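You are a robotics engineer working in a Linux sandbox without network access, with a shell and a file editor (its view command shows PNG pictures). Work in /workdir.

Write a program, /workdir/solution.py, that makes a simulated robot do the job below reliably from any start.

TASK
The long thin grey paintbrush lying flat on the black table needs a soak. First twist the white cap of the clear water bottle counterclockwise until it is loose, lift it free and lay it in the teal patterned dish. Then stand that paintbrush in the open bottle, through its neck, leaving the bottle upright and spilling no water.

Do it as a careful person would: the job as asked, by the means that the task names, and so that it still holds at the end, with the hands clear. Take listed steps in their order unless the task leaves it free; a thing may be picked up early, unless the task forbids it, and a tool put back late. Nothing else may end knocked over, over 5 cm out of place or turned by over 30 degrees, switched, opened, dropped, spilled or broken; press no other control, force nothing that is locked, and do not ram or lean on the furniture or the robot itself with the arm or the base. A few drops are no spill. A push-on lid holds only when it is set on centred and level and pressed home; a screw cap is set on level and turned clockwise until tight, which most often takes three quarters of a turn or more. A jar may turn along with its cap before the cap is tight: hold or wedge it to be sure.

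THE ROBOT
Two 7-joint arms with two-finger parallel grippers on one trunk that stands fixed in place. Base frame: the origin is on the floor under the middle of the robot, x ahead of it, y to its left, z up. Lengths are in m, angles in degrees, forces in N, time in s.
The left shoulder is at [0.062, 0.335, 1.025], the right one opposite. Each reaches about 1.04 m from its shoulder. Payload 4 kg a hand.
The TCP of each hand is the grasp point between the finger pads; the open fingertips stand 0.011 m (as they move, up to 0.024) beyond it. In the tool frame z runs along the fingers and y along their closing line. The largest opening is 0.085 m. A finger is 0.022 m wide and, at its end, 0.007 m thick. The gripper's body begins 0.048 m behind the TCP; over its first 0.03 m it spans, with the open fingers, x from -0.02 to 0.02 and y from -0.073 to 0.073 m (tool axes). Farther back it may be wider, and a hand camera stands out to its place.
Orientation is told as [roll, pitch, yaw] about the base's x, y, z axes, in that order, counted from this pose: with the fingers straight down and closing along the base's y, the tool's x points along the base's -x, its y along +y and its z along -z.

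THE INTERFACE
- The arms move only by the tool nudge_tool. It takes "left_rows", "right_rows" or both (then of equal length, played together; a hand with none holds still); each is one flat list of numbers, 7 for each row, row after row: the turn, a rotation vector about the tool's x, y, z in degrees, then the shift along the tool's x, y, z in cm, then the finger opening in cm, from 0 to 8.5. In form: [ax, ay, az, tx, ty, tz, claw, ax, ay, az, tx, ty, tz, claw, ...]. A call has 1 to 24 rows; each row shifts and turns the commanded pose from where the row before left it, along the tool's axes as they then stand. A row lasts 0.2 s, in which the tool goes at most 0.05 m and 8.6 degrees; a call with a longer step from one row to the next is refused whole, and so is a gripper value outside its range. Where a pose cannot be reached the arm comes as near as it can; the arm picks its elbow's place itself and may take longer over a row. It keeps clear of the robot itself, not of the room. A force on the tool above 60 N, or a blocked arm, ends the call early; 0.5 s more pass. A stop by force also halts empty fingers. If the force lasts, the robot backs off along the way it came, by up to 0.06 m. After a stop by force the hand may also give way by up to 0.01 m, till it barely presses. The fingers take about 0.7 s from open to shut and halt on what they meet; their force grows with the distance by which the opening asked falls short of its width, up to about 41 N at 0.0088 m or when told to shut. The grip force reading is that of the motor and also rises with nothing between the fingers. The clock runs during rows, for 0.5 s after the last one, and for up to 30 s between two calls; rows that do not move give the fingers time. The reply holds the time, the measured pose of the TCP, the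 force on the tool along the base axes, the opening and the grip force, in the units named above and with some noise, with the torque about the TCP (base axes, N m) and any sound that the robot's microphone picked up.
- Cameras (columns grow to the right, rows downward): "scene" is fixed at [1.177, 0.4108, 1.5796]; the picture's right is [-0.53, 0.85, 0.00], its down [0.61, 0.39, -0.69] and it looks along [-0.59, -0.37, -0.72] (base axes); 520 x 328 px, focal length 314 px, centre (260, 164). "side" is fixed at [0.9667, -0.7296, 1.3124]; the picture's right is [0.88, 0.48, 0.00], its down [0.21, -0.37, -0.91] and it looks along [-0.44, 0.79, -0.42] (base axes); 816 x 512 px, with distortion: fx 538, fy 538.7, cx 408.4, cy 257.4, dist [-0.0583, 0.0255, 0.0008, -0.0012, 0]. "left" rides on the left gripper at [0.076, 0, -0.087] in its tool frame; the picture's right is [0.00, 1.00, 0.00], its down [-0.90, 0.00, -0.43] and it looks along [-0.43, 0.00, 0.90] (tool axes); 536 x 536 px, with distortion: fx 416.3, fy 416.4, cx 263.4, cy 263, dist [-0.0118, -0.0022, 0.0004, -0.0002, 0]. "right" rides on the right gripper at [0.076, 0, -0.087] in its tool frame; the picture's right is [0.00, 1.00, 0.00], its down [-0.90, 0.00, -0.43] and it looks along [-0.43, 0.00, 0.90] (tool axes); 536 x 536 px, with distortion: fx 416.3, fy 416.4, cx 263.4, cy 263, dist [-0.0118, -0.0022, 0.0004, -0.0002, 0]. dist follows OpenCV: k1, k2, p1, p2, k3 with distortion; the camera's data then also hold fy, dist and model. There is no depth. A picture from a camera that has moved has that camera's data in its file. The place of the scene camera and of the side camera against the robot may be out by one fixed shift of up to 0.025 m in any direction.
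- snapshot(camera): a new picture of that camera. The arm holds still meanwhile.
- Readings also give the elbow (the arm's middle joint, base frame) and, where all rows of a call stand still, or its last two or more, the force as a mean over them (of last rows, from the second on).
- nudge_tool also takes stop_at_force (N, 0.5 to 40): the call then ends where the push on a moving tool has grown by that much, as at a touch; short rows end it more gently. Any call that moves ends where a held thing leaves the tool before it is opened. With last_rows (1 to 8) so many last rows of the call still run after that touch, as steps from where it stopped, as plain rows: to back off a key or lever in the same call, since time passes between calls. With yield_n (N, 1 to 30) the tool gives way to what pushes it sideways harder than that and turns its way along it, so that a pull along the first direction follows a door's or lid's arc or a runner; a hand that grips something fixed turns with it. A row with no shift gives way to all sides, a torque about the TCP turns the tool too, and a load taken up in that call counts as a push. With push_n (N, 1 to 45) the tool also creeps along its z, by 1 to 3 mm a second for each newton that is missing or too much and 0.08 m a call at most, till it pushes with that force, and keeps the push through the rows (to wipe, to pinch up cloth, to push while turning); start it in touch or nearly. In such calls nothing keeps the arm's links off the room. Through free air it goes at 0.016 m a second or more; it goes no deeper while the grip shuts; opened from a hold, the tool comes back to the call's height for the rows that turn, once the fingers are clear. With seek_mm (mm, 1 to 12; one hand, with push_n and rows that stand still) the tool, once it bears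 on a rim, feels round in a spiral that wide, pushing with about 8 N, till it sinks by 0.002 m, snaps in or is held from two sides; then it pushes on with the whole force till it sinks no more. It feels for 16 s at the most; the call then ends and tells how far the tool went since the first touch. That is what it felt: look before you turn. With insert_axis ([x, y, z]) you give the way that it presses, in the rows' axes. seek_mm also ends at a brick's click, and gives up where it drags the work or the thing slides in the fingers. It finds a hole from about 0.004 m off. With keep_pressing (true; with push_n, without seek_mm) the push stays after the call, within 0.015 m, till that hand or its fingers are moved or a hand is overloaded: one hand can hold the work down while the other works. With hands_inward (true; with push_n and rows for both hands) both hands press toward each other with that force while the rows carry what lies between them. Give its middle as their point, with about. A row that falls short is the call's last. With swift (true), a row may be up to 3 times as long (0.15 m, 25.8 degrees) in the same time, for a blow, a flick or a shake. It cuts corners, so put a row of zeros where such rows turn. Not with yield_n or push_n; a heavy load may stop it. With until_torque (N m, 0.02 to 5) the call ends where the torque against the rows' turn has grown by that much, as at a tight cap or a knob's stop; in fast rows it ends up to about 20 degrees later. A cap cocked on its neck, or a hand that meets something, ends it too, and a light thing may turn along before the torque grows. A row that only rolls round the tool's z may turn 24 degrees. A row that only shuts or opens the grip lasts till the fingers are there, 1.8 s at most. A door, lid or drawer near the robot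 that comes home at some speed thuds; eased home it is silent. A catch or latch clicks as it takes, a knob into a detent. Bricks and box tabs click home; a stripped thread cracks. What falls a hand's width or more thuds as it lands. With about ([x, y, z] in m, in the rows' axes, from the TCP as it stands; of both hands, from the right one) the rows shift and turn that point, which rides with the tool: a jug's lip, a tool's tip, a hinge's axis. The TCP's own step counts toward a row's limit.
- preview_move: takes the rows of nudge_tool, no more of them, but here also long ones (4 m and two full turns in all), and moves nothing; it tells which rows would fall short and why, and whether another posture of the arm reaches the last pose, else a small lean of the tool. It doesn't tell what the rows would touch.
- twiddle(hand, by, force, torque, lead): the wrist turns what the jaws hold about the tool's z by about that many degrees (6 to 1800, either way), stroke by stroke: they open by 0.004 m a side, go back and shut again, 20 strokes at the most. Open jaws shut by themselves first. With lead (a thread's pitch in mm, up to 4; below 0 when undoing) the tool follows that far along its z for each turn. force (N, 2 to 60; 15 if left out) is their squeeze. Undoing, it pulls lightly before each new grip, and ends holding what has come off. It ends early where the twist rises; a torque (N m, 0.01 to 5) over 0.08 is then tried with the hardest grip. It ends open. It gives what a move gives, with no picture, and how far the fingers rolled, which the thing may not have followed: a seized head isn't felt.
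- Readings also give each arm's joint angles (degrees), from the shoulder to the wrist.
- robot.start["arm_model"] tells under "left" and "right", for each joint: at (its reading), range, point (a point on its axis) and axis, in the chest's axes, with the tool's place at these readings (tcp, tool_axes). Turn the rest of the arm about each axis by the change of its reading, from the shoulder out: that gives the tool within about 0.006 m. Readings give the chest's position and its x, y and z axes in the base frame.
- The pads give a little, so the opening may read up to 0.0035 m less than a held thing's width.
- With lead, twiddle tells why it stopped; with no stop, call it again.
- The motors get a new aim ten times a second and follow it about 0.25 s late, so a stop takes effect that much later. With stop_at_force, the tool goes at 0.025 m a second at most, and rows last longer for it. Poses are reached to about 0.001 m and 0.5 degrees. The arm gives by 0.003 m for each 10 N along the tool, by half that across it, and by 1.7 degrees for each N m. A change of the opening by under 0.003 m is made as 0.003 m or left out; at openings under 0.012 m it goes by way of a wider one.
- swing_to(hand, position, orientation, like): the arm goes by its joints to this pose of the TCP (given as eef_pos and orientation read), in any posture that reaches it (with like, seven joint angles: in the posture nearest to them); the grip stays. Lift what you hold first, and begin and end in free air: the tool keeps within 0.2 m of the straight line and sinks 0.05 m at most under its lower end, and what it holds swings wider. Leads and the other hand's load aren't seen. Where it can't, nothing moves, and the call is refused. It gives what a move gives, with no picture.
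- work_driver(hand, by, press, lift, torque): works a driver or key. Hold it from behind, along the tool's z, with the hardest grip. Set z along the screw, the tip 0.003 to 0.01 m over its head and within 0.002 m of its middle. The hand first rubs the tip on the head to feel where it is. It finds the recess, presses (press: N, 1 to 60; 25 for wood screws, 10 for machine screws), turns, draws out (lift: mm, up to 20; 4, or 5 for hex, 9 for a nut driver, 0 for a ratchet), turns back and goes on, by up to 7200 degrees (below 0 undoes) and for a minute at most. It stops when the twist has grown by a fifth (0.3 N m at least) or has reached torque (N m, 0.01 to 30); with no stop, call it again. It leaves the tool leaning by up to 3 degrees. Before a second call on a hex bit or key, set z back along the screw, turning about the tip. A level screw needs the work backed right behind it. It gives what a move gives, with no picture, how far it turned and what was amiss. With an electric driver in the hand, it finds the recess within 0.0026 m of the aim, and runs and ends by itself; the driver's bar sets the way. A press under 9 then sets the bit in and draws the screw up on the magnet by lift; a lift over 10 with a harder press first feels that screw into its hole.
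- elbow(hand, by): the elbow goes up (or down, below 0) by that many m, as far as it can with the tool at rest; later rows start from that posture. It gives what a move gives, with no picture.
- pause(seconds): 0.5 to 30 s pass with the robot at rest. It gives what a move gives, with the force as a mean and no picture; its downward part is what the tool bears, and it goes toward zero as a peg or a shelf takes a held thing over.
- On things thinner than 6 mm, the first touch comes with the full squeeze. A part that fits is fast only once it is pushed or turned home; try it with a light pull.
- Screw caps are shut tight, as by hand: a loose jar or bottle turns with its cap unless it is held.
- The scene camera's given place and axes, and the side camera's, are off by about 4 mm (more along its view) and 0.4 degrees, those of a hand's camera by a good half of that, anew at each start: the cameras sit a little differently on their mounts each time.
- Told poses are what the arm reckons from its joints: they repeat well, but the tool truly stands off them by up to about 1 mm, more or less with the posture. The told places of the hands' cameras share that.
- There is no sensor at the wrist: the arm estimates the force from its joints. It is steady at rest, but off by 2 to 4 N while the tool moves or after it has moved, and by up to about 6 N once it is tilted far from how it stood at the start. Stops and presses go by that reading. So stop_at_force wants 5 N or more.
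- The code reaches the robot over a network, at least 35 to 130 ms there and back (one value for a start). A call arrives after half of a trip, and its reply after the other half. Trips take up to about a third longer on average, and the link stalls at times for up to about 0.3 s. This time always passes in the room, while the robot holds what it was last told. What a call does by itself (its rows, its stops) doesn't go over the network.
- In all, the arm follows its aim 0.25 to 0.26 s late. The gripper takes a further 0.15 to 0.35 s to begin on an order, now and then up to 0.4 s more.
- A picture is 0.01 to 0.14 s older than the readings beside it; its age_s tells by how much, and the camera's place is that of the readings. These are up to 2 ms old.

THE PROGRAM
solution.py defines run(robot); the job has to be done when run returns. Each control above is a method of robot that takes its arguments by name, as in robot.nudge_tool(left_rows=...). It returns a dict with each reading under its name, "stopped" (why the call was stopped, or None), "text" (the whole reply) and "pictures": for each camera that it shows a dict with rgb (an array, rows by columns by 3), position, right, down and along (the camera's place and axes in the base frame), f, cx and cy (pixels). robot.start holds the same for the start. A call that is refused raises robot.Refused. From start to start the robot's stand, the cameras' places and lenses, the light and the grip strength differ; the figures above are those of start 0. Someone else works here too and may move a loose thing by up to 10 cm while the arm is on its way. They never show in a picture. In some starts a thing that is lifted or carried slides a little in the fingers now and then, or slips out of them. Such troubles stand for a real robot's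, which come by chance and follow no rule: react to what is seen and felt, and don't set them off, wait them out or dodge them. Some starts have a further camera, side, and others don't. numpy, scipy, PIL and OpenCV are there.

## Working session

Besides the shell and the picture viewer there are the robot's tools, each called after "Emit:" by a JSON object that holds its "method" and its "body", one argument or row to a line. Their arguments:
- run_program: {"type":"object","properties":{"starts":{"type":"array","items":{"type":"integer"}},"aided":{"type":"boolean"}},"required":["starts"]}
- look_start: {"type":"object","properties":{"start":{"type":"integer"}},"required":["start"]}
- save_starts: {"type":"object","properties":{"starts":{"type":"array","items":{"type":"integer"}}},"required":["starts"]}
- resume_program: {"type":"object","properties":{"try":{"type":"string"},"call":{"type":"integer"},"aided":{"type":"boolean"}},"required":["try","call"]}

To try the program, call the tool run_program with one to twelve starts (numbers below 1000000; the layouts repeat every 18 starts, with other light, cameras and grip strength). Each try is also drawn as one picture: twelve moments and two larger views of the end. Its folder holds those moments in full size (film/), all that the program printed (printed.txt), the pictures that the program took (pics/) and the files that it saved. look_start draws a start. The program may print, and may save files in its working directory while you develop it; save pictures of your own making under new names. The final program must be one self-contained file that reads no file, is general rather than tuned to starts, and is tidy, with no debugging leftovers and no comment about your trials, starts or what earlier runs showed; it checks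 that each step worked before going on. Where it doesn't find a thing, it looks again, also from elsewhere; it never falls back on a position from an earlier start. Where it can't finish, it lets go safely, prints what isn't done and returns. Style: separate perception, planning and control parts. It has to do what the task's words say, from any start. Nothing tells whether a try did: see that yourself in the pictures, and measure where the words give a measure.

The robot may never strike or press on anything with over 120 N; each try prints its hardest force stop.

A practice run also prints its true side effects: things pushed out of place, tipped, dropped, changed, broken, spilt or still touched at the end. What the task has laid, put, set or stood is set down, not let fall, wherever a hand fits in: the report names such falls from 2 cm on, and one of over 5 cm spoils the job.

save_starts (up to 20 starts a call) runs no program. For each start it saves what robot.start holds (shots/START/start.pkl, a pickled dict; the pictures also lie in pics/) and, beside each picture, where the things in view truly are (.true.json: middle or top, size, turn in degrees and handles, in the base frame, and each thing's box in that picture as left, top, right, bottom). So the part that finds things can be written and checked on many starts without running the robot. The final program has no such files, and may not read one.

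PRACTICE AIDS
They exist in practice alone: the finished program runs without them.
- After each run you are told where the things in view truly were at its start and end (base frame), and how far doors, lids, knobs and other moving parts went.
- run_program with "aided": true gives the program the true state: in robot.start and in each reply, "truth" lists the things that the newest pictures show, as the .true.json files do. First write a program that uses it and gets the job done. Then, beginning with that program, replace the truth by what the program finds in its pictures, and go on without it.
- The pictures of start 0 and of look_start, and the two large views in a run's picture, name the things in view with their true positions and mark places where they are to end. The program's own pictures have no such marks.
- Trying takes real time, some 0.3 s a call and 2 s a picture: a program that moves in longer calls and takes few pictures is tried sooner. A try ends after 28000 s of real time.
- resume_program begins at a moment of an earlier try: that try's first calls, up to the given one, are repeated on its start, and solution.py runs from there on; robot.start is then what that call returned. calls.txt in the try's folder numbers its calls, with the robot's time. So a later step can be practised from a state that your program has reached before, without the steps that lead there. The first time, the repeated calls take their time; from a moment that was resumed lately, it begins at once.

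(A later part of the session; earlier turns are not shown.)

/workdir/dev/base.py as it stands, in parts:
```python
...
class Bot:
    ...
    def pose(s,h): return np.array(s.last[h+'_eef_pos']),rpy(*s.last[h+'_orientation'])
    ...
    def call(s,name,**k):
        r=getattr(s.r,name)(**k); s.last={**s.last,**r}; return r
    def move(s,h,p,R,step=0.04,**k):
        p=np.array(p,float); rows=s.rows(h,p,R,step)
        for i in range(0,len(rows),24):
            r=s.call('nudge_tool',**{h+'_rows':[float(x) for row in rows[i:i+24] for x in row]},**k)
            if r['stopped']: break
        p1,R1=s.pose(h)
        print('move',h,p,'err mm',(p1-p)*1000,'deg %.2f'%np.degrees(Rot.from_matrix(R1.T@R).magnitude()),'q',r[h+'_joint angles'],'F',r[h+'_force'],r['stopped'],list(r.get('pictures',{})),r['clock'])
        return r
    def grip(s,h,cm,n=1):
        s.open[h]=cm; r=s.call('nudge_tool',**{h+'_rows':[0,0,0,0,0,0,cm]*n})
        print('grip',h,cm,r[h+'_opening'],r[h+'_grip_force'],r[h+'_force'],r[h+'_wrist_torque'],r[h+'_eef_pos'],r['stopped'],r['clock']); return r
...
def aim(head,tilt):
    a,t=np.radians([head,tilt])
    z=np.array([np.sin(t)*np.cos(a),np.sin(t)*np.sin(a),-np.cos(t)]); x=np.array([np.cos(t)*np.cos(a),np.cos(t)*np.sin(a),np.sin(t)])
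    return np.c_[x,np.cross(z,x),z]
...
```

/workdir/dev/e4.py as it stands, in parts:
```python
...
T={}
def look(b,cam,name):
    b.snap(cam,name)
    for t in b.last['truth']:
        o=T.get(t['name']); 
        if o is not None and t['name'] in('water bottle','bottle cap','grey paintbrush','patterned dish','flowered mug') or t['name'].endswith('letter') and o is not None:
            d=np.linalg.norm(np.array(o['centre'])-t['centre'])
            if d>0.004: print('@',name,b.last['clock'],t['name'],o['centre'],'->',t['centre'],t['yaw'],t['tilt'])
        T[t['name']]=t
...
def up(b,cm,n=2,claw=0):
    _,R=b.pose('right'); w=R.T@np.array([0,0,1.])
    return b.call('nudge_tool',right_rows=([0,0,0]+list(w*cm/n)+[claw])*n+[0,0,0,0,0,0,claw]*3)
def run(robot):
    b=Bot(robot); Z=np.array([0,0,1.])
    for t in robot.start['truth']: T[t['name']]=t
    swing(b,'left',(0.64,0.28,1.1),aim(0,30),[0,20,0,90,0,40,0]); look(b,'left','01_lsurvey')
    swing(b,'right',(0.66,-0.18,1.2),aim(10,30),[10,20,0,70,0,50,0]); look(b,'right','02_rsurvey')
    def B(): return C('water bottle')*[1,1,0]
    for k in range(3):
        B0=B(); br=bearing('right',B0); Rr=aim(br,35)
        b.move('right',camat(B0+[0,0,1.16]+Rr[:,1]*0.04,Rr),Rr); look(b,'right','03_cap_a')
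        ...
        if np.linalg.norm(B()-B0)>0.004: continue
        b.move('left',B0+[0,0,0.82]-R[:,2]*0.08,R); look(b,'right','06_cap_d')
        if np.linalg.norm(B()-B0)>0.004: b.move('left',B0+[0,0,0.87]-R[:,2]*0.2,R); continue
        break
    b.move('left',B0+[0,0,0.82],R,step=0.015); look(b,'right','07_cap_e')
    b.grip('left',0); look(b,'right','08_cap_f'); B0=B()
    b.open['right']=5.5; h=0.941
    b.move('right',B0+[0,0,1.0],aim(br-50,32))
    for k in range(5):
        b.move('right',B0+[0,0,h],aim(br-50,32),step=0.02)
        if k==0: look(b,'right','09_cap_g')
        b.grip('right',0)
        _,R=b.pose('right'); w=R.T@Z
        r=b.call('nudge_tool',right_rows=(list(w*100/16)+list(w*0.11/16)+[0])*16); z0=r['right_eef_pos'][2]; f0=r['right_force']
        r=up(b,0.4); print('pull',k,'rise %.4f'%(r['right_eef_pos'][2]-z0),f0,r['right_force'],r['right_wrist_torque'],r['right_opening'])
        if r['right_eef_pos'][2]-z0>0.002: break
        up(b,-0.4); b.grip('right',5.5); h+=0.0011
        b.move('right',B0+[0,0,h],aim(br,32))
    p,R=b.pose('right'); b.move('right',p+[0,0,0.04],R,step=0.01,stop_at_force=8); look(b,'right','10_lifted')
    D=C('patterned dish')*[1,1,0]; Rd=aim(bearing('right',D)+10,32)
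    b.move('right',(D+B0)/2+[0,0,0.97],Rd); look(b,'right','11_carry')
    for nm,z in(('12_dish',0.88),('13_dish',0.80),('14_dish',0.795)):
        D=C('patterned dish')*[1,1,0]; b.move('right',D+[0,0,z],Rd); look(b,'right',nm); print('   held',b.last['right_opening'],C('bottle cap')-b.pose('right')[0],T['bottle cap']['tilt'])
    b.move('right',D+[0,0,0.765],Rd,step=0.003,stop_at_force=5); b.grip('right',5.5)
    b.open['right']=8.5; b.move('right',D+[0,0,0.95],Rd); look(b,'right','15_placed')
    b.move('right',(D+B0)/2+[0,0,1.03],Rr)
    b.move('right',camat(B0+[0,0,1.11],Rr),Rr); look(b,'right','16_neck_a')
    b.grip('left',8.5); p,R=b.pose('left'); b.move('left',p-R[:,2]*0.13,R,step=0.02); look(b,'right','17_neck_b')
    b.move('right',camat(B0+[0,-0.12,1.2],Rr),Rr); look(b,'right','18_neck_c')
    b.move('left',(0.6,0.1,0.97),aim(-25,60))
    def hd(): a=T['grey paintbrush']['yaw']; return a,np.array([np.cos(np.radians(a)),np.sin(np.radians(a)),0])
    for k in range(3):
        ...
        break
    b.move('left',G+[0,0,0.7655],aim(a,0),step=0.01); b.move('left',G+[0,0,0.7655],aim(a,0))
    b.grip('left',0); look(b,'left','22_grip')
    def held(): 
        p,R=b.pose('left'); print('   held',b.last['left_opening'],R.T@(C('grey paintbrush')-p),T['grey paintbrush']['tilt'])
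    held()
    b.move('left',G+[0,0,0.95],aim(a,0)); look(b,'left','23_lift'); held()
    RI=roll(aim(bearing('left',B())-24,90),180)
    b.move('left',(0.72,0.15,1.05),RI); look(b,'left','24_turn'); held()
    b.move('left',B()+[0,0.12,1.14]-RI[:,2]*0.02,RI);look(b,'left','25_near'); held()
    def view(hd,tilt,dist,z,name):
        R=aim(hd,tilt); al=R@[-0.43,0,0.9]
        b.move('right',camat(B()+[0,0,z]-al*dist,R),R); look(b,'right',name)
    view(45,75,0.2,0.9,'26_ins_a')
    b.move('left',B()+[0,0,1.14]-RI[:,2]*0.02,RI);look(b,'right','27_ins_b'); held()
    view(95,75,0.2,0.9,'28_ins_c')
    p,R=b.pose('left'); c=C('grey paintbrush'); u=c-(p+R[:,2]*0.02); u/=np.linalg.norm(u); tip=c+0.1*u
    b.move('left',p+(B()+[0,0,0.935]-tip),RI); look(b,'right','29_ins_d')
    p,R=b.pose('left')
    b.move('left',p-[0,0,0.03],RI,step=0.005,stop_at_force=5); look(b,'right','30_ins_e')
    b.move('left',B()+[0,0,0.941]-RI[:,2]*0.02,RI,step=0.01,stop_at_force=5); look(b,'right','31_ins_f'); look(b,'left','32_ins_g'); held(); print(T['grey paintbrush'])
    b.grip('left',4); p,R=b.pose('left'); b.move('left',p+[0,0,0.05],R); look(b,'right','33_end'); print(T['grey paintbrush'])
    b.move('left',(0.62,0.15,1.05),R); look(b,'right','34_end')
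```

Emit:
{"method": "run_program", "body": {
  "starts": [0,1,2,3,4,5],
  "aided": true
}}

```text
start 0: the program ran to its end; ended at 135 s after 93 calls; force stops 0; side effects: bottle tipped; bottle was pushed out of place; picture: runs/005_start0/film.png
truly, at the start (base frame, m): water bottle middle [0.77, -0.09, 0.832], turned -90.0 degrees; grey paintbrush middle [0.74, 0.37, 0.746], turned 0.0 degrees
truly, at the end (base frame, m): water bottle middle [0.903, -0.315, 0.781], turned 19.0 degrees; grey paintbrush middle [0.846, -0.216, 0.779], turned 126.0 degrees; bottle cap middle [0.837, -0.397, 0.79], turned -20.0 degrees; patterned dish middle [0.752, -0.314, 0.75], turned 166.0 degrees; flowered mug middle [1.011, -0.145, 0.791], turned -154.0 degrees; painted crate middle [1.18, -0.389, 0.829], turned -150.0 degrees; stencilled serif letter middle [0.813, 0.157, 0.755], turned -90.0 degrees; filler crumb middle [0.912, -0.082, 0.741], turned -39.0 degrees; mosaic letter middle [0.918, 0.323, 0.755], turned -90.0 degrees
86
move right [ 0.752 -0.314  0.765] [-0.3 -0.3  5.7] [-8.3, 53.7, -10.7, 87.9, 2.0, 8.1, 14.1] [-2.1, 0.9, 2.0] stopped in row 11 (right hand): the force on the tool changed by as much as was  80.0
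grip right 5.5 0.0553 0.1 [-1.7, 1.0, 1.1] [-0.01, -0.06, -0.06] [0.7517, -0.3143, 0.7704] None 81.6
grip left 8.5 0.0848 0.0 [1.4, -1.4, 1.9] [0.1, 0.31, 0.14] [0.7767, -0.0833, 0.8307] None 87.8
grip left 0 0.0088 41.2 [0.4, -1.6, 0.5] [0.25, 0.32, -0.07] [0.6523, 0.37, 0.7658] None 103.7
   held 0.0088 [ 0.0878 -0.0002  0.0193] 1
@ 23_lift 105.6 grey paintbrush [0.74, 0.37, 0.746] -> [0.739, 0.371, 0.93] 0.0 1
   held 0.0088 [ 0.0882 -0.0002  0.0199] 1
@ 24_turn 110.4 grey paintbrush [0.739, 0.371, 0.93] -> [0.729, 0.132, 0.962] 112.0 89
   held 0.0088 [0.0879 0.0001 0.0199] 89
@ 25_near 113.8 grey paintbrush [0.729, 0.132, 0.962] -> [0.903, -0.194, 1.049] 109.0 89
   held 0.0088 [0.0912 0.0008 0.0196] 89
move left [ 0.8935 -0.2974  1.14  ] [ -1.9183 111.3904  -0.6   ] [19.5, 80.8, -11.6, 1.1, -69.7, 42.4, -101.7] [3.2, -1.0, 1.6]  117.5
@ 27_ins_b 117.5 grey paintbrush [0.903, -0.194, 1.05] -> [0.902, -0.203, 1.049] 109.0 89
   held 0.0088 [0.0904 0.0009 0.0198] 89
move right [ 0.9106 -0.4019  0.9337] [-46.5037  17.7109   0.2706] [-29.1, 91.1, -80.4, 10.0, 5.6, 80.0, 90.4] [0.7, -1.0, -1.2]  119.4
move left [ 0.8914 -0.2988  1.1257] [ -2.1455 104.2454  13.0083] [19.9, 79.3, -12.7, 4.9, -70.6, 40.4, -98.9] [3.0, -1.4, 1.4]  121.1
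@ 29_ins_d 121.1 grey paintbrush [0.902, -0.203, 1.049] -> [0.899, -0.211, 1.048] 109.0 89
@ 30_ins_e 124.0 grey paintbrush [0.899, -0.211, 1.048] -> [0.9, -0.212, 1.017] 108.0 89
move left [ 0.8935 -0.2974  0.941 ] [ -5.4183  82.1904 132.7   ] [21.6, 85.5, -10.2, 2.2, -77.4, 39.6, -93.1] [3.8, -0.7, 2.7]  126.5
@ 31_ins_f 126.5 grey paintbrush [0.9, -0.212, 1.017] -> [0.898, -0.232, 0.983] 108.0 89
   held 0.0088 [0.0908 0.0005 0.0193] 89
{'name': 'grey paintbrush', 'centre': [0.898, -0.232, 0.983], 'size': [0.2, 0.012, 0.012], 'yaw': 108.0, 'tilt': 89, 'foot_top_z': [0.883, 1.084]}
grip left 4 0.0405 0.1 [3.8, -0.7, 2.7] [0.15, 0.13, -0.28] [0.8881, -0.2152, 1.0738] None 128.1
move left [ 0.8881 -0.2152  1.1238] [ -2.    0.6 -17.2] [21.8, 83.0, -6.8, 2.0, -77.3, 39.6, -97.6] [3.4, -1.7, 0.4]  130.0
@ 33_end 130.0 grey paintbrush [0.898, -0.232, 0.983] -> [0.846, -0.216, 0.779] 126.0 22
{'name': 'grey paintbrush', 'centre': [0.846, -0.216, 0.779], 'size': [0.2, 0.012, 0.012], 'yaw': 126.0, 'tilt': 22, 'foot_top_z': [0.736, 0.823]}

start 1: the program ran to its end; ended at 121 s after 86 calls; force stops 0; side effects: bottle tipped; bottle was pushed out of place; picture: runs/005_start1/film.png
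truly, at the start (base frame, m): water bottle middle [0.77, -0.14, 0.832], turned -90.0 degrees; grey paintbrush middle [0.74, 0.32, 0.746], turned 0.0 degrees
truly, at the end (base frame, m): water bottle middle [0.812, -0.23, 0.776], turned -141.0 degrees; grey paintbrush middle [0.935, -0.293, 0.774], turned 178.0 degrees; bottle cap middle [0.878, -0.31, 0.778], turned 39.0 degrees; patterned dish middle [0.753, -0.364, 0.75], turned 166.0 degrees; flowered mug middle [1.011, -0.195, 0.791], turned -154.0 degrees; filler crumb middle [0.912, -0.132, 0.741], turned -39.0 degrees; stencilled serif letter middle [0.813, 0.106, 0.755], turned -90.0 degrees; daisy letter middle [0.938, -0.026, 0.758], turned -90.0 degrees; painted crate middle [1.18, -0.439, 0.829], turned -150.0 degrees; mosaic letter middle [0.918, 0.272, 0.755], turned -90.0 degrees
3, -0.277, 0.887] 52.0 61
   held 0.0 [0.0804 0.0923 0.005 ] 61
   held 0.0 [0.0814 0.0871 0.0866] 60
   held 0.0 [0.081  0.0873 0.0915] 60
move right [ 0.752 -0.364  0.765] [-0.2 -0.1  6.5] [-11.8, 53.5, -9.9, 88.0, 0.5, 7.9, 14.8] [-0.3, -2.1, 0.9] stopped in row 10 (right hand): the force on the tool changed by as much as was  65.5
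grip right 5.5 0.0549 0.1 [-0.1, -1.5, 0.3] [0.18, 0.11, -0.06] [0.7518, -0.3641, 0.7712] None 66.9
grip left 8.5 0.0853 0.1 [1.4, -0.6, -2.1] [-0.15, -0.57, 0.1] [0.756, -0.1762, 0.8412] None 73.4
@ 17_neck_b 75.6 water bottle [0.782, -0.204, 0.834] -> [0.812, -0.23, 0.776] -141.0 89
@ 17_neck_b 75.6 bottle cap [0.833, -0.277, 0.886] -> [0.878, -0.31, 0.778] 39.0 89
grip left 0 0.0088 40.6 [1.4, 0.8, 0.2] [-0.12, 0.23, -0.01] [0.6511, 0.3202, 0.7656] None 90.1
   held 0.0088 [ 0.0889 -0.0003  0.0196] 1
@ 23_lift 92.6 grey paintbrush [0.74, 0.321, 0.746] -> [0.742, 0.32, 0.93] 0.0 1
   held 0.0088 [ 0.089  -0.0013  0.0198] 1
@ 24_turn 97.1 grey paintbrush [0.742, 0.32, 0.93] -> [0.728, 0.135, 0.959] 135.0 88
   held 0.0088 [0.0905 0.0001 0.018 ] 88
@ 25_near 100.0 grey paintbrush [0.728, 0.135, 0.959] -> [0.811, -0.107, 1.049] 133.0 89
   held 0.0088 [0.0911 0.0002 0.0179] 89
@ 27_ins_b 104.0 grey paintbrush [0.811, -0.108, 1.049] -> [0.812, -0.228, 1.048] 109.0 89
   held 0.0088 [0.0918 0.0004 0.0186] 89
move right [ 0.8196 -0.3169  0.9337] [-22.0037   7.6109  -0.2294] [-21.6, 91.9, -81.9, 1.2, 7.1, 98.9, 94.7] [-1.7, -3.2, 0.8]  106.5
@ 29_ins_d 107.4 grey paintbrush [0.812, -0.228, 1.048] -> [0.812, -0.232, 1.036] 109.0 89
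@ 30_ins_e 110.3 grey paintbrush [0.812, -0.232, 1.036] -> [0.811, -0.234, 1.006] 133.0 89
move left [ 0.8023 -0.2125  0.941 ] [-0.3013 -2.091  60.7   ] [15.2, 71.6, -25.3, 54.8, -114.4, 37.6, -31.3] [1.4, -1.6, -0.9] stopped in row 11 (left hand): the force on the tool changed by as much as was a 115.2
@ 31_ins_f 115.2 grey paintbrush [0.811, -0.234, 1.006] -> [0.811, -0.23, 0.911] 131.0 89
   held 0.0088 [0.0908 0.0006 0.0174] 89
{'name': 'grey paintbrush', 'centre': [0.811, -0.23, 0.911], 'size': [0.2, 0.012, 0.012], 'yaw': 131.0, 'tilt': 89, 'foot_top_z': [0.811, 1.011]}
grip left 4 0.0403 0.1 [1.7, -1.4, -1.9] [-0.17, -0.42, -0.1] [0.802, -0.2145, 1.0014] None 116.7
@ 33_end 117.7 grey paintbrush [0.811, -0.23, 0.911] -> [0.935, -0.293, 0.774] 178.0 133
{'name': 'grey paintbrush', 'centre': [0.935, -0.293, 0.774], 'size': [0.2, 0.012, 0.012], 'yaw': 178.0, 'tilt': 133, 'foot_top_z': [0.736, 0.812]}

start 2: the program ran to its end; ended at 137 s after 93 calls; force stops 0; side effects: none; picture: runs/005_start2/film.png
truly, at the start (base frame, m): water bottle middle [0.72, -0.14, 0.832], turned -90.0 degrees; grey paintbrush middle [0.69, 0.32, 0.746], turned 0.0 degrees; bottle cap middle [0.72, -0.142, 0.934], turned -90.0 degrees
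truly, at the end (base frame, m): water bottle middle [0.705, -0.124, 0.832], turned -93.0 degrees; grey paintbrush middle [0.752, -0.109, 0.746], turned 125.0 degrees; bottle cap middle [0.704, -0.123, 0.936], turned 128.0 degrees; patterned dish middle [0.702, -0.364, 0.75], turned 166.0 degrees; flowered mug middle [0.961, -0.195, 0.791], turned -154.0 degrees; daisy letter middle [0.888, -0.026, 0.758], turned -90.0 degrees; stencilled serif letter middle [0.763, 0.107, 0.755], turned -90.0 degrees; mosaic letter middle [0.868, 0.273, 0.755], turned -90.0 degrees; tub lid middle [0.954, 0.111, 0.789], turned -144.0 degrees; filler tub middle [0.954, 0.111, 0.765], turned -144.0 degrees
hand): the held thing left the tool; the commanded pose  59.3
@ 11_carry 59.3 water bottle [0.722, -0.14, 0.84] -> [0.728, -0.146, 0.841] -95.0 22
@ 11_carry 59.3 bottle cap [0.722, -0.138, 0.944] -> [0.756, -0.171, 0.938] 128.0 22
   held 0.0 [0.0542 0.1922 0.0573] 22
   held 0.0 [0.054  0.1931 0.1382] 22
   held 0.0 [0.0541 0.1935 0.1423] 22
move right [ 0.702 -0.364  0.765] [-0.6  0.5  6.2] [-14.1, 49.8, -11.6, 99.2, 5.0, 0.6, 11.4] [1.0, 1.8, -0.1] stopped in row 10 (right hand): the force on the tool changed by as much as was  66.3
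grip right 5.5 0.0557 0.0 [0.9, 1.0, -1.1] [-0.07, 0.01, 0.19] [0.7015, -0.3633, 0.7713] None 67.7
grip left 8.5 0.0853 0.1 [1.5, -6.8, -2.9] [-0.18, -0.24, 0.47] [0.7205, -0.1397, 0.8266] None 74.5
@ 17_neck_b 76.5 water bottle [0.728, -0.146, 0.84] -> [0.705, -0.124, 0.832] -93.0 0
@ 17_neck_b 76.5 bottle cap [0.756, -0.17, 0.937] -> [0.704, -0.123, 0.936] 128.0 0
@ 21_brush_c 86.5 grey paintbrush [0.69, 0.32, 0.746] -> [0.702, 0.348, 0.746] 3.0 1
grip left 0 0.0087 47.5 [2.7, -0.4, 1.3] [0.04, 0.3, -0.08] [0.6136, 0.3428, 0.7662] None 97.2
   held 0.0087 [0.0885 0.0002 0.02  ] 1
@ 23_lift 99.2 grey paintbrush [0.702, 0.347, 0.746] -> [0.703, 0.348, 0.93] 4.0 1
   held 0.0087 [0.0885 0.0003 0.02  ] 1
@ 24_turn 103.8 grey paintbrush [0.703, 0.348, 0.93] -> [0.73, 0.132, 0.962] 125.0 89
   held 0.0087 [ 0.0884 -0.      0.0213] 89
move left [0.6949 0.0132 1.14  ] [ 0.8445 -0.9363  0.    ] [-2.5, 38.5, -13.2, 96.3, -114.3, 58.4, -36.2] [0.6, -7.3, -1.2] stopped in row 5 (left hand): the held thing left the tool; the commanded pose i 105.9
@ 25_near 105.9 grey paintbrush [0.73, 0.132, 0.962] -> [0.757, -0.105, 0.767] 127.0 36
   held 0.0 [ 0.373  -0.006   0.1322] 36
@ 26_ins_a 108.3 grey paintbrush [0.757, -0.105, 0.767] -> [0.752, -0.109, 0.746] 125.0 90
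   held 0.0 [0.3941 0.0463 0.0315] 90
move left [ 0.6949 -0.1068  0.941 ] [-23.9555  -7.8363 197.5   ] [12.3, 39.4, -14.2, 95.1, -130.1, 49.8, -26.5] [-1.3, -7.2, -3.8] stopped in row 4 (left hand): the force on the tool changed by as much as was as 131.7
   held 0.0 [0.3925 0.0727 0.0363] 90
{'name': 'grey paintbrush', 'centre': [0.752, -0.109, 0.746], 'size': [0.2, 0.012, 0.012], 'yaw': 125.0, 'tilt': 90, 'foot_top_z': [0.738, 0.754]}
grip left 4 0.04 0.0 [-1.3, -7.2, -3.7] [-0.5, -0.14, 0.55] [0.671, -0.1145, 1.1384] None 133.5
{'name': 'grey paintbrush', 'centre': [0.752, -0.109, 0.746], 'size': [0.2, 0.012, 0.012], 'yaw': 125.0, 'tilt': 90, 'foot_top_z': [0.738, 0.754]}

start 3: the program ran to its end; ended at 115 s after 86 calls; force stops 0; side effects: bottle tipped; bottle was pushed out of place; picture: runs/005_start3/film.png
truly, at the start (base frame, m): water bottle middle [0.77, -0.09, 0.832], turned -90.0 degrees; grey paintbrush middle [0.74, 0.37, 0.746], turned 0.0 degrees
truly, at the end (base frame, m): water bottle middle [0.799, -0.187, 0.776], turned -144.0 degrees; grey paintbrush middle [0.992, -0.211, 0.746], turned 179.0 degrees; bottle cap middle [0.861, -0.27, 0.779], turned 37.0 degrees; patterned dish middle [0.752, -0.314, 0.75], turned 166.0 degrees; flowered mug middle [1.011, -0.145, 0.791], turned -154.0 degrees; filler crumb middle [0.912, -0.082, 0.741], turned -39.0 degrees; stencilled serif letter middle [0.813, 0.156, 0.755], turned -90.0 degrees; daisy letter middle [0.938, 0.024, 0.758], turned -90.0 degrees; painted crate middle [1.18, -0.389, 0.829], turned -150.0 degrees
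 commanded pose  59.4
@ 12_dish 59.4 water bottle [0.756, -0.131, 0.858] -> [0.799, -0.187, 0.776] -143.0 89
@ 12_dish 59.4 bottle cap [0.754, -0.156, 0.958] -> [0.862, -0.27, 0.779] 37.0 89
   held 0.0 [ 0.1089  0.0484 -0.1011] 89
   held 0.0 [ 0.1093  0.0432 -0.0212] 89
   held 0.0 [ 0.1107  0.0446 -0.0153] 89
move right [ 0.752 -0.314  0.765] [-0.4 -0.1  6. ] [-8.5, 53.6, -10.9, 88.2, 1.5, 7.7, 14.7] [1.3, 0.6, 0.4] stopped in row 10 (right hand): the force on the tool changed by as much as was  64.1
grip right 5.5 0.0552 0.0 [1.3, 0.8, -0.6] [-0.13, 0.07, 0.15] [0.7516, -0.3137, 0.7712] None 65.6
grip left 8.5 0.0849 0.0 [-2.8, -2.7, 0.8] [0.26, 0.27, 0.59] [0.7573, -0.1255, 0.8412] None 71.5
grip left 0 0.0087 39.4 [1.7, 1.0, -0.7] [-0.12, 0.41, 0.06] [0.6517, 0.3701, 0.7658] None 86.3
   held 0.0087 [ 0.0883 -0.0007  0.0198] 1
@ 23_lift 88.7 grey paintbrush [0.74, 0.371, 0.746] -> [0.74, 0.37, 0.928] 0.0 1
   held 0.0087 [ 0.0884 -0.0006  0.0204] 1
@ 24_turn 93.2 grey paintbrush [0.74, 0.37, 0.928] -> [0.73, 0.134, 0.961] 107.0 89
   held 0.0087 [0.0893 0.0005 0.0191] 89
@ 25_near 95.0 grey paintbrush [0.73, 0.134, 0.961] -> [0.798, -0.066, 1.05] 111.0 89
   held 0.0087 [ 0.0896 -0.0002  0.0187] 89
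@ 27_ins_b 99.1 grey paintbrush [0.798, -0.066, 1.05] -> [0.8, -0.185, 1.051] 114.0 89
   held 0.0087 [0.0895 0.001  0.0193] 89
move right [ 0.8066 -0.2739  0.9337] [-17.3037   6.0109  -0.7294] [-22.7, 91.1, -79.9, 11.2, 5.5, 93.5, 94.2] [-2.0, -1.7, -3.9]  101.7
@ 29_ins_d 102.6 grey paintbrush [0.799, -0.186, 1.051] -> [0.799, -0.187, 1.035] 130.0 89
@ 30_ins_e 104.6 grey paintbrush [0.799, -0.187, 1.035] -> [0.799, -0.187, 1.005] 132.0 89
move left [ 0.7888 -0.1698  0.941 ] [ 0.9081 -0.8987 58.9   ] [10.0, 68.4, -27.5, 65.5, -119.7, 40.8, -22.1] [-1.7, -2.9, 0.9] stopped in row 12 (left hand): the force on the tool changed by as much as was a 109.6
@ 31_ins_f 109.6 grey paintbrush [0.799, -0.187, 1.005] -> [0.799, -0.187, 0.911] 124.0 89
   held 0.0087 [ 0.0891 -0.0003  0.018 ] 89
{'name': 'grey paintbrush', 'centre': [0.799, -0.187, 0.911], 'size': [0.2, 0.012, 0.012], 'yaw': 124.0, 'tilt': 89, 'foot_top_z': [0.811, 1.011]}
grip left 4 0.0405 0.2 [-2.5, -3.3, -0.6] [0.14, 0.27, 0.57] [0.7894, -0.1706, 0.9993] None 110.8
@ 33_end 111.7 grey paintbrush [0.799, -0.187, 0.911] -> [0.992, -0.211, 0.746] 179.0 45
{'name': 'grey paintbrush', 'centre': [0.992, -0.211, 0.746], 'size': [0.2, 0.012, 0.012], 'yaw': 179.0, 'tilt': 45, 'foot_top_z': [0.736, 0.756]}

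start 4: the program ran to its end; ended at 115 s after 86 calls; force stops 0; side effects: brush long on the floor; picture: runs/005_start4/film.png
truly, at the start (base frame, m): water bottle middle [0.77, -0.14, 0.832], turned -90.0 degrees; grey paintbrush middle [0.74, 0.32, 0.746], turned 0.0 degrees; bottle cap middle [0.77, -0.142, 0.934], turned -90.0 degrees
truly, at the end (base frame, m): water bottle middle [0.767, -0.136, 0.832], turned -90.0 degrees; grey paintbrush middle [0.58, -0.239, 0.006], turned 83.0 degrees; bottle cap middle [0.766, -0.135, 0.936], turned 110.0 degrees; patterned dish middle [0.752, -0.364, 0.75], turned 166.0 degrees; flowered mug middle [1.011, -0.195, 0.791], turned -154.0 degrees; daisy letter middle [0.938, -0.026, 0.758], turned -90.0 degrees; stencilled serif letter middle [0.813, 0.106, 0.755], turned -90.0 degrees; mosaic letter middle [0.918, 0.272, 0.755], turned -90.0 degrees; tub lid middle [1.004, 0.11, 0.789], turned -144.0 degrees; filler tub middle [1.004, 0.11, 0.765], turned -144.0 degrees
-0.04, -0.36] [0.7729, -0.1409, 0.8274] None 72.5
@ 17_neck_b 74.6 water bottle [0.775, -0.143, 0.844] -> [0.767, -0.136, 0.832] -90.0 0
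@ 17_neck_b 74.6 bottle cap [0.783, -0.149, 0.947] -> [0.766, -0.135, 0.936] 110.0 0
grip left 0 0.0089 42.0 [-0.5, 1.4, 0.9] [-0.18, -0.19, 0.09] [0.6524, 0.3201, 0.7655] None 88.8
   held 0.0089 [0.0877 0.     0.019 ] 1
@ 23_lift 91.2 grey paintbrush [0.74, 0.32, 0.746] -> [0.739, 0.32, 0.93] 0.0 2
   held 0.0089 [ 0.0878 -0.0001  0.0191] 2
@ 24_turn 96.5 grey paintbrush [0.739, 0.32, 0.93] -> [0.731, 0.134, 0.961] 110.0 89
   held 0.0089 [0.0905 0.0004 0.0204] 89
@ 25_near 98.9 grey paintbrush [0.731, 0.134, 0.961] -> [0.768, -0.016, 1.049] 108.0 90
   held 0.0089 [0.091  0.0001 0.0209] 90
@ 27_ins_b 103.5 water bottle [0.767, -0.136, 0.832] -> [0.768, -0.143, 0.834] -90.0 4
@ 27_ins_b 103.5 grey paintbrush [0.768, -0.016, 1.049] -> [0.766, -0.137, 1.048] 151.0 90
@ 27_ins_b 103.5 bottle cap [0.766, -0.135, 0.936] -> [0.769, -0.149, 0.937] 110.0 4
   held 0.0084 [0.0934 0.0001 0.021 ] 90
move right [ 0.7756 -0.2299  0.9337] [-7.4037  3.6109 -0.1294] [-17.3, 91.6, -82.5, 6.2, 8.2, 100.0, 95.2] [-0.2, -0.6, 1.0]  106.5
move left [ 0.7581 -0.1231  1.1288] [-0.4287  0.0062  6.7113] [6.6, 49.8, -25.1, 77.3, -121.4, 38.4, -29.8] [3.4, 1.0, 3.6]  107.4
@ 29_ins_d 107.4 water bottle [0.769, -0.143, 0.834] -> [0.767, -0.136, 0.832] -90.0 0
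@ 29_ins_d 107.4 grey paintbrush [0.766, -0.137, 1.047] -> [0.764, -0.132, 1.042] 120.0 83
@ 29_ins_d 107.4 bottle cap [0.77, -0.148, 0.937] -> [0.766, -0.135, 0.936] 110.0 0
move left [ 0.7577 -0.1231  1.1055] [ 0.7 -1.1 28.2] [6.8, 50.0, -25.0, 77.2, -121.5, 38.6, -29.3] [2.2, 0.8, -1.2] stopped in row 3 (left hand): the force on the tool changed by as much as was as 108.8
move left [ 0.7563 -0.1191  0.941 ] [  1.9734  -4.5139 191.5   ] [6.7, 49.9, -25.1, 77.2, -121.0, 38.1, -30.1] [1.6, 1.7, -2.0] stopped in row 2 (left hand): the force on the tool changed by as much as was as 110.0
   held 0.0084 [0.0925 0.0005 0.0079] 81
{'name': 'grey paintbrush', 'centre': [0.763, -0.13, 1.04], 'size': [0.2, 0.012, 0.012], 'yaw': 121.0, 'tilt': 81, 'foot_top_z': [0.941, 1.14]}
grip left 4 0.0404 0.1 [1.7, 1.7, -1.6] [-0.12, -0.02, -0.28] [0.7582, -0.1237, 1.133] None 111.6
@ 33_end 112.6 grey paintbrush [0.763, -0.13, 1.04] -> [0.583, -0.24, 0.006] 83.0 155
{'name': 'grey paintbrush', 'centre': [0.583, -0.24, 0.006], 'size': [0.2, 0.012, 0.012], 'yaw': 83.0, 'tilt': 155, 'foot_top_z': [-0.004, 0.016]}

start 5: the program ran to its end; ended at 121 s after 86 calls; force stops 0; side effects: bottle tipped; bottle was pushed out of place; brush long is still touched; picture: runs/005_start5/film.png
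truly, at the start (base frame, m): water bottle middle [0.72, -0.14, 0.832], turned -90.0 degrees; grey paintbrush middle [0.69, 0.32, 0.746], turned 0.0 degrees; bottle cap middle [0.72, -0.142, 0.934], turned -90.0 degrees
truly, at the end (base frame, m): water bottle middle [0.749, -0.24, 0.776], turned 129.0 degrees; grey paintbrush middle [0.766, -0.298, 0.889], turned 106.0 degrees; bottle cap middle [0.67, -0.307, 0.776], turned -51.0 degrees; patterned dish middle [0.702, -0.364, 0.75], turned 166.0 degrees; flowered mug middle [0.961, -0.195, 0.791], turned -154.0 degrees; filler crumb middle [0.862, -0.132, 0.741], turned -39.0 degrees; stencilled serif letter middle [0.763, 0.107, 0.755], turned -90.0 degrees; daisy letter middle [0.888, -0.026, 0.758], turned -90.0 degrees; mosaic letter middle [0.868, 0.273, 0.755], turned -90.0 degrees; painted crate middle [1.13, -0.439, 0.829], turned -150.0 degrees; tub lid middle [0.954, 0.111, 0.789], turned -144.0 degrees; filler tub middle [0.954, 0.111, 0.765], turned -144.0 degrees
-39.0 89
   held 0.0 [-0.019   0.0422 -0.1038] 89
   held 0.0 [-0.019   0.0364 -0.0244] 89
   held 0.0 [-0.0188  0.038  -0.0189] 89
move right [ 0.702 -0.364  0.765] [ 0.3 -0.5 11.2] [-14.7, 49.5, -12.2, 98.7, 4.0, 1.7, 12.7] [2.4, -0.5, 1.9] stopped in row 9 (right hand): the force on the tool changed by as much as was a 66.0
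grip right 5.5 0.0548 0.1 [1.9, -1.4, 0.9] [0.05, 0.62, -0.01] [0.7018, -0.3642, 0.7757] None 67.4
@ 15_placed 69.0 water bottle [0.747, -0.245, 0.776] -> [0.749, -0.24, 0.776] 129.0 89
@ 15_placed 69.0 bottle cap [0.683, -0.327, 0.776] -> [0.67, -0.307, 0.776] -51.0 89
grip left 8.5 0.0851 0.1 [1.1, -2.6, -2.3] [-0.45, -0.38, 0.41] [0.7032, -0.1781, 0.8421] None 74.5
grip left 0 0.0088 46.1 [-1.0, 0.0, -0.4] [0.25, -0.14, 0.05] [0.6023, 0.32, 0.7651] None 90.8
   held 0.0088 [0.0877 0.     0.0193] 1
@ 23_lift 92.6 grey paintbrush [0.69, 0.32, 0.746] -> [0.69, 0.321, 0.931] 0.0 1
   held 0.0088 [ 0.0884 -0.0004  0.0188] 1
@ 24_turn 97.1 grey paintbrush [0.69, 0.321, 0.931] -> [0.729, 0.132, 0.963] 113.0 89
   held 0.0088 [ 0.0871 -0.0003  0.0195] 89
@ 25_near 99.2 grey paintbrush [0.729, 0.132, 0.963] -> [0.747, -0.119, 1.053] 110.0 89
   held 0.0088 [ 0.088  -0.0007  0.0191] 89
@ 27_ins_b 103.1 grey paintbrush [0.748, -0.119, 1.053] -> [0.748, -0.239, 1.052] 108.0 89
   held 0.0088 [ 0.088  -0.0007  0.0195] 89
move right [ 0.7566 -0.3269  0.9337] [-10.8037   3.6109  -0.2294] [-25.8, 91.3, -81.4, 7.5, 8.0, 104.7, 97.0] [2.2, -1.2, -1.7]  106.2
@ 29_ins_d 107.9 grey paintbrush [0.748, -0.239, 1.052] -> [0.748, -0.241, 1.034] 110.0 89
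@ 30_ins_e 110.0 grey paintbrush [0.748, -0.241, 1.034] -> [0.749, -0.24, 1.004] 111.0 89
move left [ 0.7402 -0.222   0.941 ] [ 0.1899 -0.7649 57.5   ] [19.7, 65.2, -14.9, 68.2, -125.7, 47.4, -26.3] [-1.6, -1.6, -0.2] stopped in row 12 (left hand): the force on the tool changed by as much as was a 115.1
@ 31_ins_f 115.1 grey paintbrush [0.749, -0.24, 1.004] -> [0.749, -0.239, 0.911] 111.0 89
   held 0.0088 [0.0875 0.0005 0.0182] 89
{'name': 'grey paintbrush', 'centre': [0.749, -0.239, 0.911], 'size': [0.2, 0.012, 0.012], 'yaw': 111.0, 'tilt': 89, 'foot_top_z': [0.811, 1.011]}
grip left 4 0.0405 0.3 [-0.9, -1.2, -1.4] [-0.45, -0.13, 0.56] [0.7404, -0.2227, 0.9984] None 116.7
@ 33_end 117.7 grey paintbrush [0.749, -0.239, 0.911] -> [0.767, -0.297, 0.889] 107.0 50
{'name': 'grey paintbrush', 'centre': [0.767, -0.297, 0.889], 'size': [0.2, 0.012, 0.012], 'yaw': 107.0, 'tilt': 50, 'foot_top_z': [0.808, 0.97]}
```

```bash
cd /workdir; for i in 0 1 2 3 4 5; do echo == $i; sed -n '1,/11_carry/p' runs/005_start$i/printed.txt | grep -v 'grip right 5.5' | cut -c1-150 | sed 's/None.*//'; done
```

```text
== 0
grip left 0 0.0668 40.0 [1.1, -0.8, 1.9] [0.09, 0.17, -0.14] [0.7696, -0.0899, 0.8204] 
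grip right 0 0.0348 40.4 [-3.8, -1.5, 0.0] [0.07, -0.07, 0.09] [0.7711, -0.0904, 0.9418] 
pull 0 rise 0.0019 [1.4, -2.0, -0.5] [2.2, -1.6, -6.9] [0.16, -0.07, 0.07] 0.0348
grip right 0 0.0325 40.8 [-0.9, 0.1, 0.1] [-0.01, -0.18, 0.1] [0.7704, -0.0894, 0.9426] 
pull 1 rise 0.0017 [0.5, 0.4, -2.2] [-0.2, -0.2, -8.8] [-0.22, -0.42, -0.07] 0.032
grip right 0 0.032 40.6 [-1.4, 0.3, 1.0] [0.02, -0.09, 0.14] [0.7709, -0.09, 0.943] 
pull 2 rise 0.0020 [0.7, 1.1, -1.8] [1.1, 0.3, -8.1] [0.12, -0.06, -0.08] 0.032
move right [ 0.7704 -0.0901  0.9859] [  0.6   0.3 -32.9] [-2.0, 58.8, -32.5, 42.3, 1.7, 64.7, 56.7] [0.0, 0.2, -6.1] stopped in row 5 (right hand): th
@ 10_lifted 69.8 water bottle [0.771, -0.09, 0.832] -> [0.772, -0.091, 0.843] -89.0 0
@ 10_lifted 69.8 bottle cap [0.771, -0.092, 0.934] -> [0.77, -0.091, 0.948] -151.0 0
move right [ 0.7615 -0.202   0.97  ] [-3.7 33.1 -2.7] [5.5, 39.2, -8.5, 74.4, -1.6, 34.7, 3.5] [4.2, 30.7, -9.3]  72.7
@ 11_carry 72.7 water bottle [0.772, -0.091, 0.843] -> [0.763, -0.133, 0.86] -114.0 20
== 1
grip left 0 0.0663 40.2 [1.2, 0.4, -0.6] [-0.22, -0.53, -0.1] [0.7695, -0.14, 0.8215] 
grip right 0 0.0343 41.1 [0.8, 0.0, 0.8] [-0.14, 0.26, -0.32] [0.7699, -0.1408, 0.9406] 
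pull 0 rise 0.0000 [2.5, -2.7, -0.9] [2.7, -2.2, -4.7] [0.32, -0.12, -0.15] 0.0343
grip right 0 0.0333 40.3 [0.5, -1.0, 0.6] [0.04, -0.1, -0.05] [0.7702, -0.1399, 0.9421] 
pull 1 rise 0.0023 [1.1, -1.3, 0.2] [0.6, -1.5, -7.7] [-0.02, -0.16, -0.14] 0.0328
move right [ 0.7706 -0.1407  0.9852] [  0.8   0.3 -32.4] [-8.2, 56.6, -34.4, 48.6, 1.9, 60.9, 57.3] [1.0, -1.8, -6.4] stopped in row 3 (right hand): t
@ 10_lifted 55.2 water bottle [0.771, -0.14, 0.832] -> [0.773, -0.141, 0.842] -90.0 0
@ 10_lifted 55.2 bottle cap [0.771, -0.142, 0.934] -> [0.772, -0.139, 0.946] 109.0 0
move right [ 0.7615 -0.252   0.97  ] [-5.5 46.2 -3.9] [1.4, 38.8, -9.7, 75.1, -2.2, 35.6, 3.1] [-1.4, 2.3, -0.9] stopped in row 8 (right hand): the ar
@ 11_carry 58.0 water bottle [0.773, -0.141, 0.842] -> [0.756, -0.183, 0.857] -93.0 14
== 2
grip left 0 0.0667 45.1 [1.2, -5.9, -4.8] [-0.49, -0.32, 0.3] [0.72, -0.1389, 0.8192] 
grip right 0 0.0345 46.6 [0.7, 3.0, -0.7] [-0.4, -0.03, 0.03] [0.7208, -0.1409, 0.941] 
pull 0 rise 0.0008 [3.5, 1.0, -1.7] [4.3, 1.4, -6.3] [0.19, 0.12, 0.4] 0.0345
grip right 0 0.0328 48.2 [1.2, 1.7, -1.6] [-0.29, 0.12, 0.07] [0.7197, -0.1394, 0.9423] 
pull 1 rise 0.0023 [-0.5, -0.9, 0.2] [-0.4, -0.6, -6.0] [-0.48, -0.49, 0.04] 0.0325
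move right [ 0.7201 -0.1405  0.9853] [  0.5   0.1 -34.3] [-14.2, 51.0, -41.1, 64.9, 6.2, 52.1, 54.7] [1.6, -2.5, -3.8] stopped in row 3 (right hand): 
@ 10_lifted 56.7 water bottle [0.721, -0.14, 0.832] -> [0.722, -0.14, 0.84] -90.0 0
@ 10_lifted 56.7 bottle cap [0.721, -0.142, 0.934] -> [0.722, -0.138, 0.944] 109.0 0
move right [ 0.7115 -0.252   0.97  ] [-0.8  0.5 -0.5] [1.5, 31.5, -7.1, 87.4, 4.6, 29.7, -2.6] [-0.6, 1.0, -0.6] stopped in row 8 (right hand): the he
@ 11_carry 59.3 water bottle [0.722, -0.14, 0.84] -> [0.728, -0.146, 0.841] -95.0 22
== 3
grip left 0 0.0669 39.5 [-2.7, -2.5, -0.1] [0.06, 0.11, 0.55] [0.7696, -0.0902, 0.82] 
grip right 0 0.0348 38.8 [-0.3, -1.2, 0.7] [-0.25, 0.21, -0.21] [0.7709, -0.0907, 0.9405] 
pull 0 rise 0.0009 [-0.6, -3.5, -1.5] [-0.5, -3.1, -5.9] [0.04, -0.25, -0.01] 0.0345
grip right 0 0.0324 39.9 [0.2, 0.1, -1.0] [-0.16, 0.04, 0.09] [0.771, -0.0902, 0.9419] 
pull 1 rise 0.0030 [-1.5, -1.5, -4.0] [-0.7, -1.4, -8.6] [0.06, -0.31, 0.02] 0.0324
move right [ 0.7708 -0.0904  0.9849] [  1.    0.1 -32.5] [-2.8, 58.5, -33.7, 43.8, 2.4, 62.9, 57.1] [-0.8, -2.5, -5.7] stopped in row 3 (right hand): 
@ 10_lifted 53.8 water bottle [0.771, -0.09, 0.832] -> [0.772, -0.091, 0.842] -89.0 0
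@ 10_lifted 53.8 bottle cap [0.771, -0.092, 0.934] -> [0.771, -0.089, 0.946] 111.0 0
move right [ 0.7615 -0.202   0.97  ] [-7.4 43.6 -2.9] [5.2, 39.7, -10.0, 73.5, -1.3, 36.1, 2.9] [-0.8, 2.5, -2.5] stopped in row 8 (right hand): the a
@ 11_carry 57.0 water bottle [0.772, -0.091, 0.842] -> [0.756, -0.131, 0.858] -90.0 15
== 4
grip left 0 0.0665 40.9 [1.6, 1.2, -1.1] [0.08, 0.06, -0.23] [0.7702, -0.1402, 0.8199] 
grip right 0 0.0343 41.7 [-3.1, -1.0, 1.2] [-0.1, -0.19, -0.03] [0.7701, -0.1404, 0.9424] 
pull 0 rise 0.0001 [0.7, -3.1, 0.3] [1.7, -2.7, -3.2] [-0.1, -0.17, -0.17] 0.0343
grip right 0 0.0329 41.9 [-0.2, -1.0, 1.2] [0.13, 0.02, 0.01] [0.7703, -0.1398, 0.9415] 
pull 1 rise 0.0026 [-0.9, 0.2, -0.8] [-0.6, 0.2, -5.7] [-0.25, -0.14, -0.16] 0.0329
move right [ 0.7699 -0.1396  0.9851] [  1.   -0.6 -29.2] [-8.8, 56.5, -36.1, 48.9, 3.5, 60.7, 56.4] [-1.1, -0.4, -3.1] stopped in row 3 (right hand): 
@ 10_lifted 55.8 water bottle [0.77, -0.141, 0.832] -> [0.772, -0.14, 0.846] -90.0 1
@ 10_lifted 55.8 bottle cap [0.77, -0.142, 0.934] -> [0.771, -0.139, 0.95] 109.0 1
move right [ 0.761 -0.252  0.97 ] [ 2.8 44.  -5.2] [-7.3, 42.3, -21.5, 71.4, 1.8, 38.7, 23.9] [-0.8, 1.3, 1.2] stopped in row 5 (right hand): the held
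@ 11_carry 57.9 water bottle [0.772, -0.14, 0.846] -> [0.775, -0.143, 0.845] -90.0 7
== 5
grip left 0 0.0664 44.0 [-1.2, -1.8, -3.2] [-0.6, -0.47, 0.65] [0.7204, -0.14, 0.8205] 
grip right 0 0.0343 45.5 [0.4, -2.0, 1.6] [-0.19, 0.45, -0.38] [0.721, -0.1411, 0.9419] 
pull 0 rise 0.0009 [3.1, 0.7, -1.1] [3.5, 1.2, -6.6] [0.21, 0.28, 0.11] 0.0343
grip right 0 0.0328 44.2 [0.9, -0.3, 1.0] [-0.15, 0.4, -0.23] [0.7212, -0.1403, 0.9408] 
pull 1 rise 0.0027 [0.6, -0.4, -3.9] [1.4, -1.3, -8.3] [0.15, 0.0, 0.01] 0.0323
move right [ 0.7213 -0.1401  0.9844] [  0.8  -0.6 -32.3] [-13.9, 51.4, -40.6, 63.4, 5.4, 53.6, 55.4] [2.0, -0.6, -5.5] stopped in row 3 (right hand): 
@ 10_lifted 56.0 water bottle [0.721, -0.14, 0.832] -> [0.723, -0.142, 0.843] -91.0 0
@ 10_lifted 56.0 bottle cap [0.721, -0.142, 0.934] -> [0.722, -0.14, 0.947] 109.0 0
move right [ 0.7115 -0.252   0.97  ] [-5.4 44.1 -3.7] [-0.5, 32.7, -12.3, 87.1, 0.1, 29.5, 0.3] [0.4, 3.1, -0.4] stopped in row 8 (right hand): the ar
@ 11_carry 58.8 water bottle [0.723, -0.142, 0.843] -> [0.704, -0.185, 0.858] -96.0 14
```

```bash
cd /workdir; python3 - <<'EOF'
s=open('dev/e4.py').read()
a=s.index("    for k in range(5):"); z=s.index("    p,R=b.pose('right'); b.move('right',p+[0,0,0.04]")
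s=s[:a]+'''    for k in range(5):
        r=b.move('right',B0+[0,0,h],aim(br-50,32),step=0.02); fb=r['right_force'][2]
        if k==0: look(b,'right','09_cap_g')
        b.grip('right',0)
        _,R=b.pose('right'); w=R.T@Z
        r=b.call('nudge_tool',right_rows=(list(w*100/16)+list(w*0.11/16)+[0])*16); z0=r['right_eef_pos'][2]; f0=r['right_force'][2]; l0=r['left_eef_pos'][2]; lf=r['left_force'][2]
        if k>=1:
            r=up(b,0.7,3); print('pull',k,'rise %.4f lrise %.4f'%(r['right_eef_pos'][2]-z0,r['left_eef_pos'][2]-l0),'F',fb,f0,r['right_force'][2],'LF',lf,r['left_force'][2],r['right_opening'])
            if r['right_force'][2]-fb>-5:
                r=up(b,0.7,3); print('pull+',k,'rise %.4f lrise %.4f'%(r['right_eef_pos'][2]-z0,r['left_eef_pos'][2]-l0),'F',fb,f0,r['right_force'][2],'LF',lf,r['left_force'][2],r['right_opening'])
                if r['right_force'][2]-fb>-5: break
                up(b,-0.7,3)
            up(b,-0.7,3)
        b.grip('right',5.5); h+=0.0011
        b.move('right',B0+[0,0,h],aim(br,32))
'''+s[z:]
s=s.replace("p+[0,0,0.04],R,step=0.01,stop_at_force=8","p+[0,0,0.03],R,step=0.01")
s=s.replace("def run(robot):","import builtins\ndef print(*a,**k):\n    with open('log.txt','a') as f: builtins.print(*a,file=f,**k)\ndef run(robot):")
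s=s.replace("b.move('left',(0.72,0.15,1.05),RI)","b.move('left',(0.76,0.15,1.02),RI,step=0.02)")
s=s.replace("b.move('left',B()+[0,0.12,1.14]-RI[:,2]*0.02,RI);","b.move('left',B()+[0,0.12,1.14]-RI[:,2]*0.02,RI,step=0.02);")
s=s.replace("view(95,75,0.2,0.9,'28_ins_c')","view(45,75,0.2,0.9,'27_ins_b2') if 0 else None; view(-5,75,0.2,0.9,'28_ins_c')").replace("view(45,75,0.2,0.9,'26_ins_a')","view(55,75,0.2,0.9,'26_ins_a')")
s=s.replace("    b.move('left',B()+[0,0,1.14]-RI[:,2]*0.02,RI);look","    if b.last['left_opening']<0.003: return\n    b.move('left',B()+[0,0,1.14]-RI[:,2]*0.02,RI,step=0.02);look")
s=s.replace("0.7655","0.7645")
open('dev/e4.py','w').write(s)
EOF
cat dev/base.py dev/e4.py > solution.py; sed -i "s/^        print('move',h,p.*/        if r['stopped'] or np.linalg.norm(p1-p)>0.004: print('move',h,p,(p1-p)*1000,r[h+'_joint angles'],r[h+'_force'],(r['stopped'] or '')[:80],r['clock'])/; s/^    print('swing'.*/    return r/" solution.py
```

```text
(no output)
```

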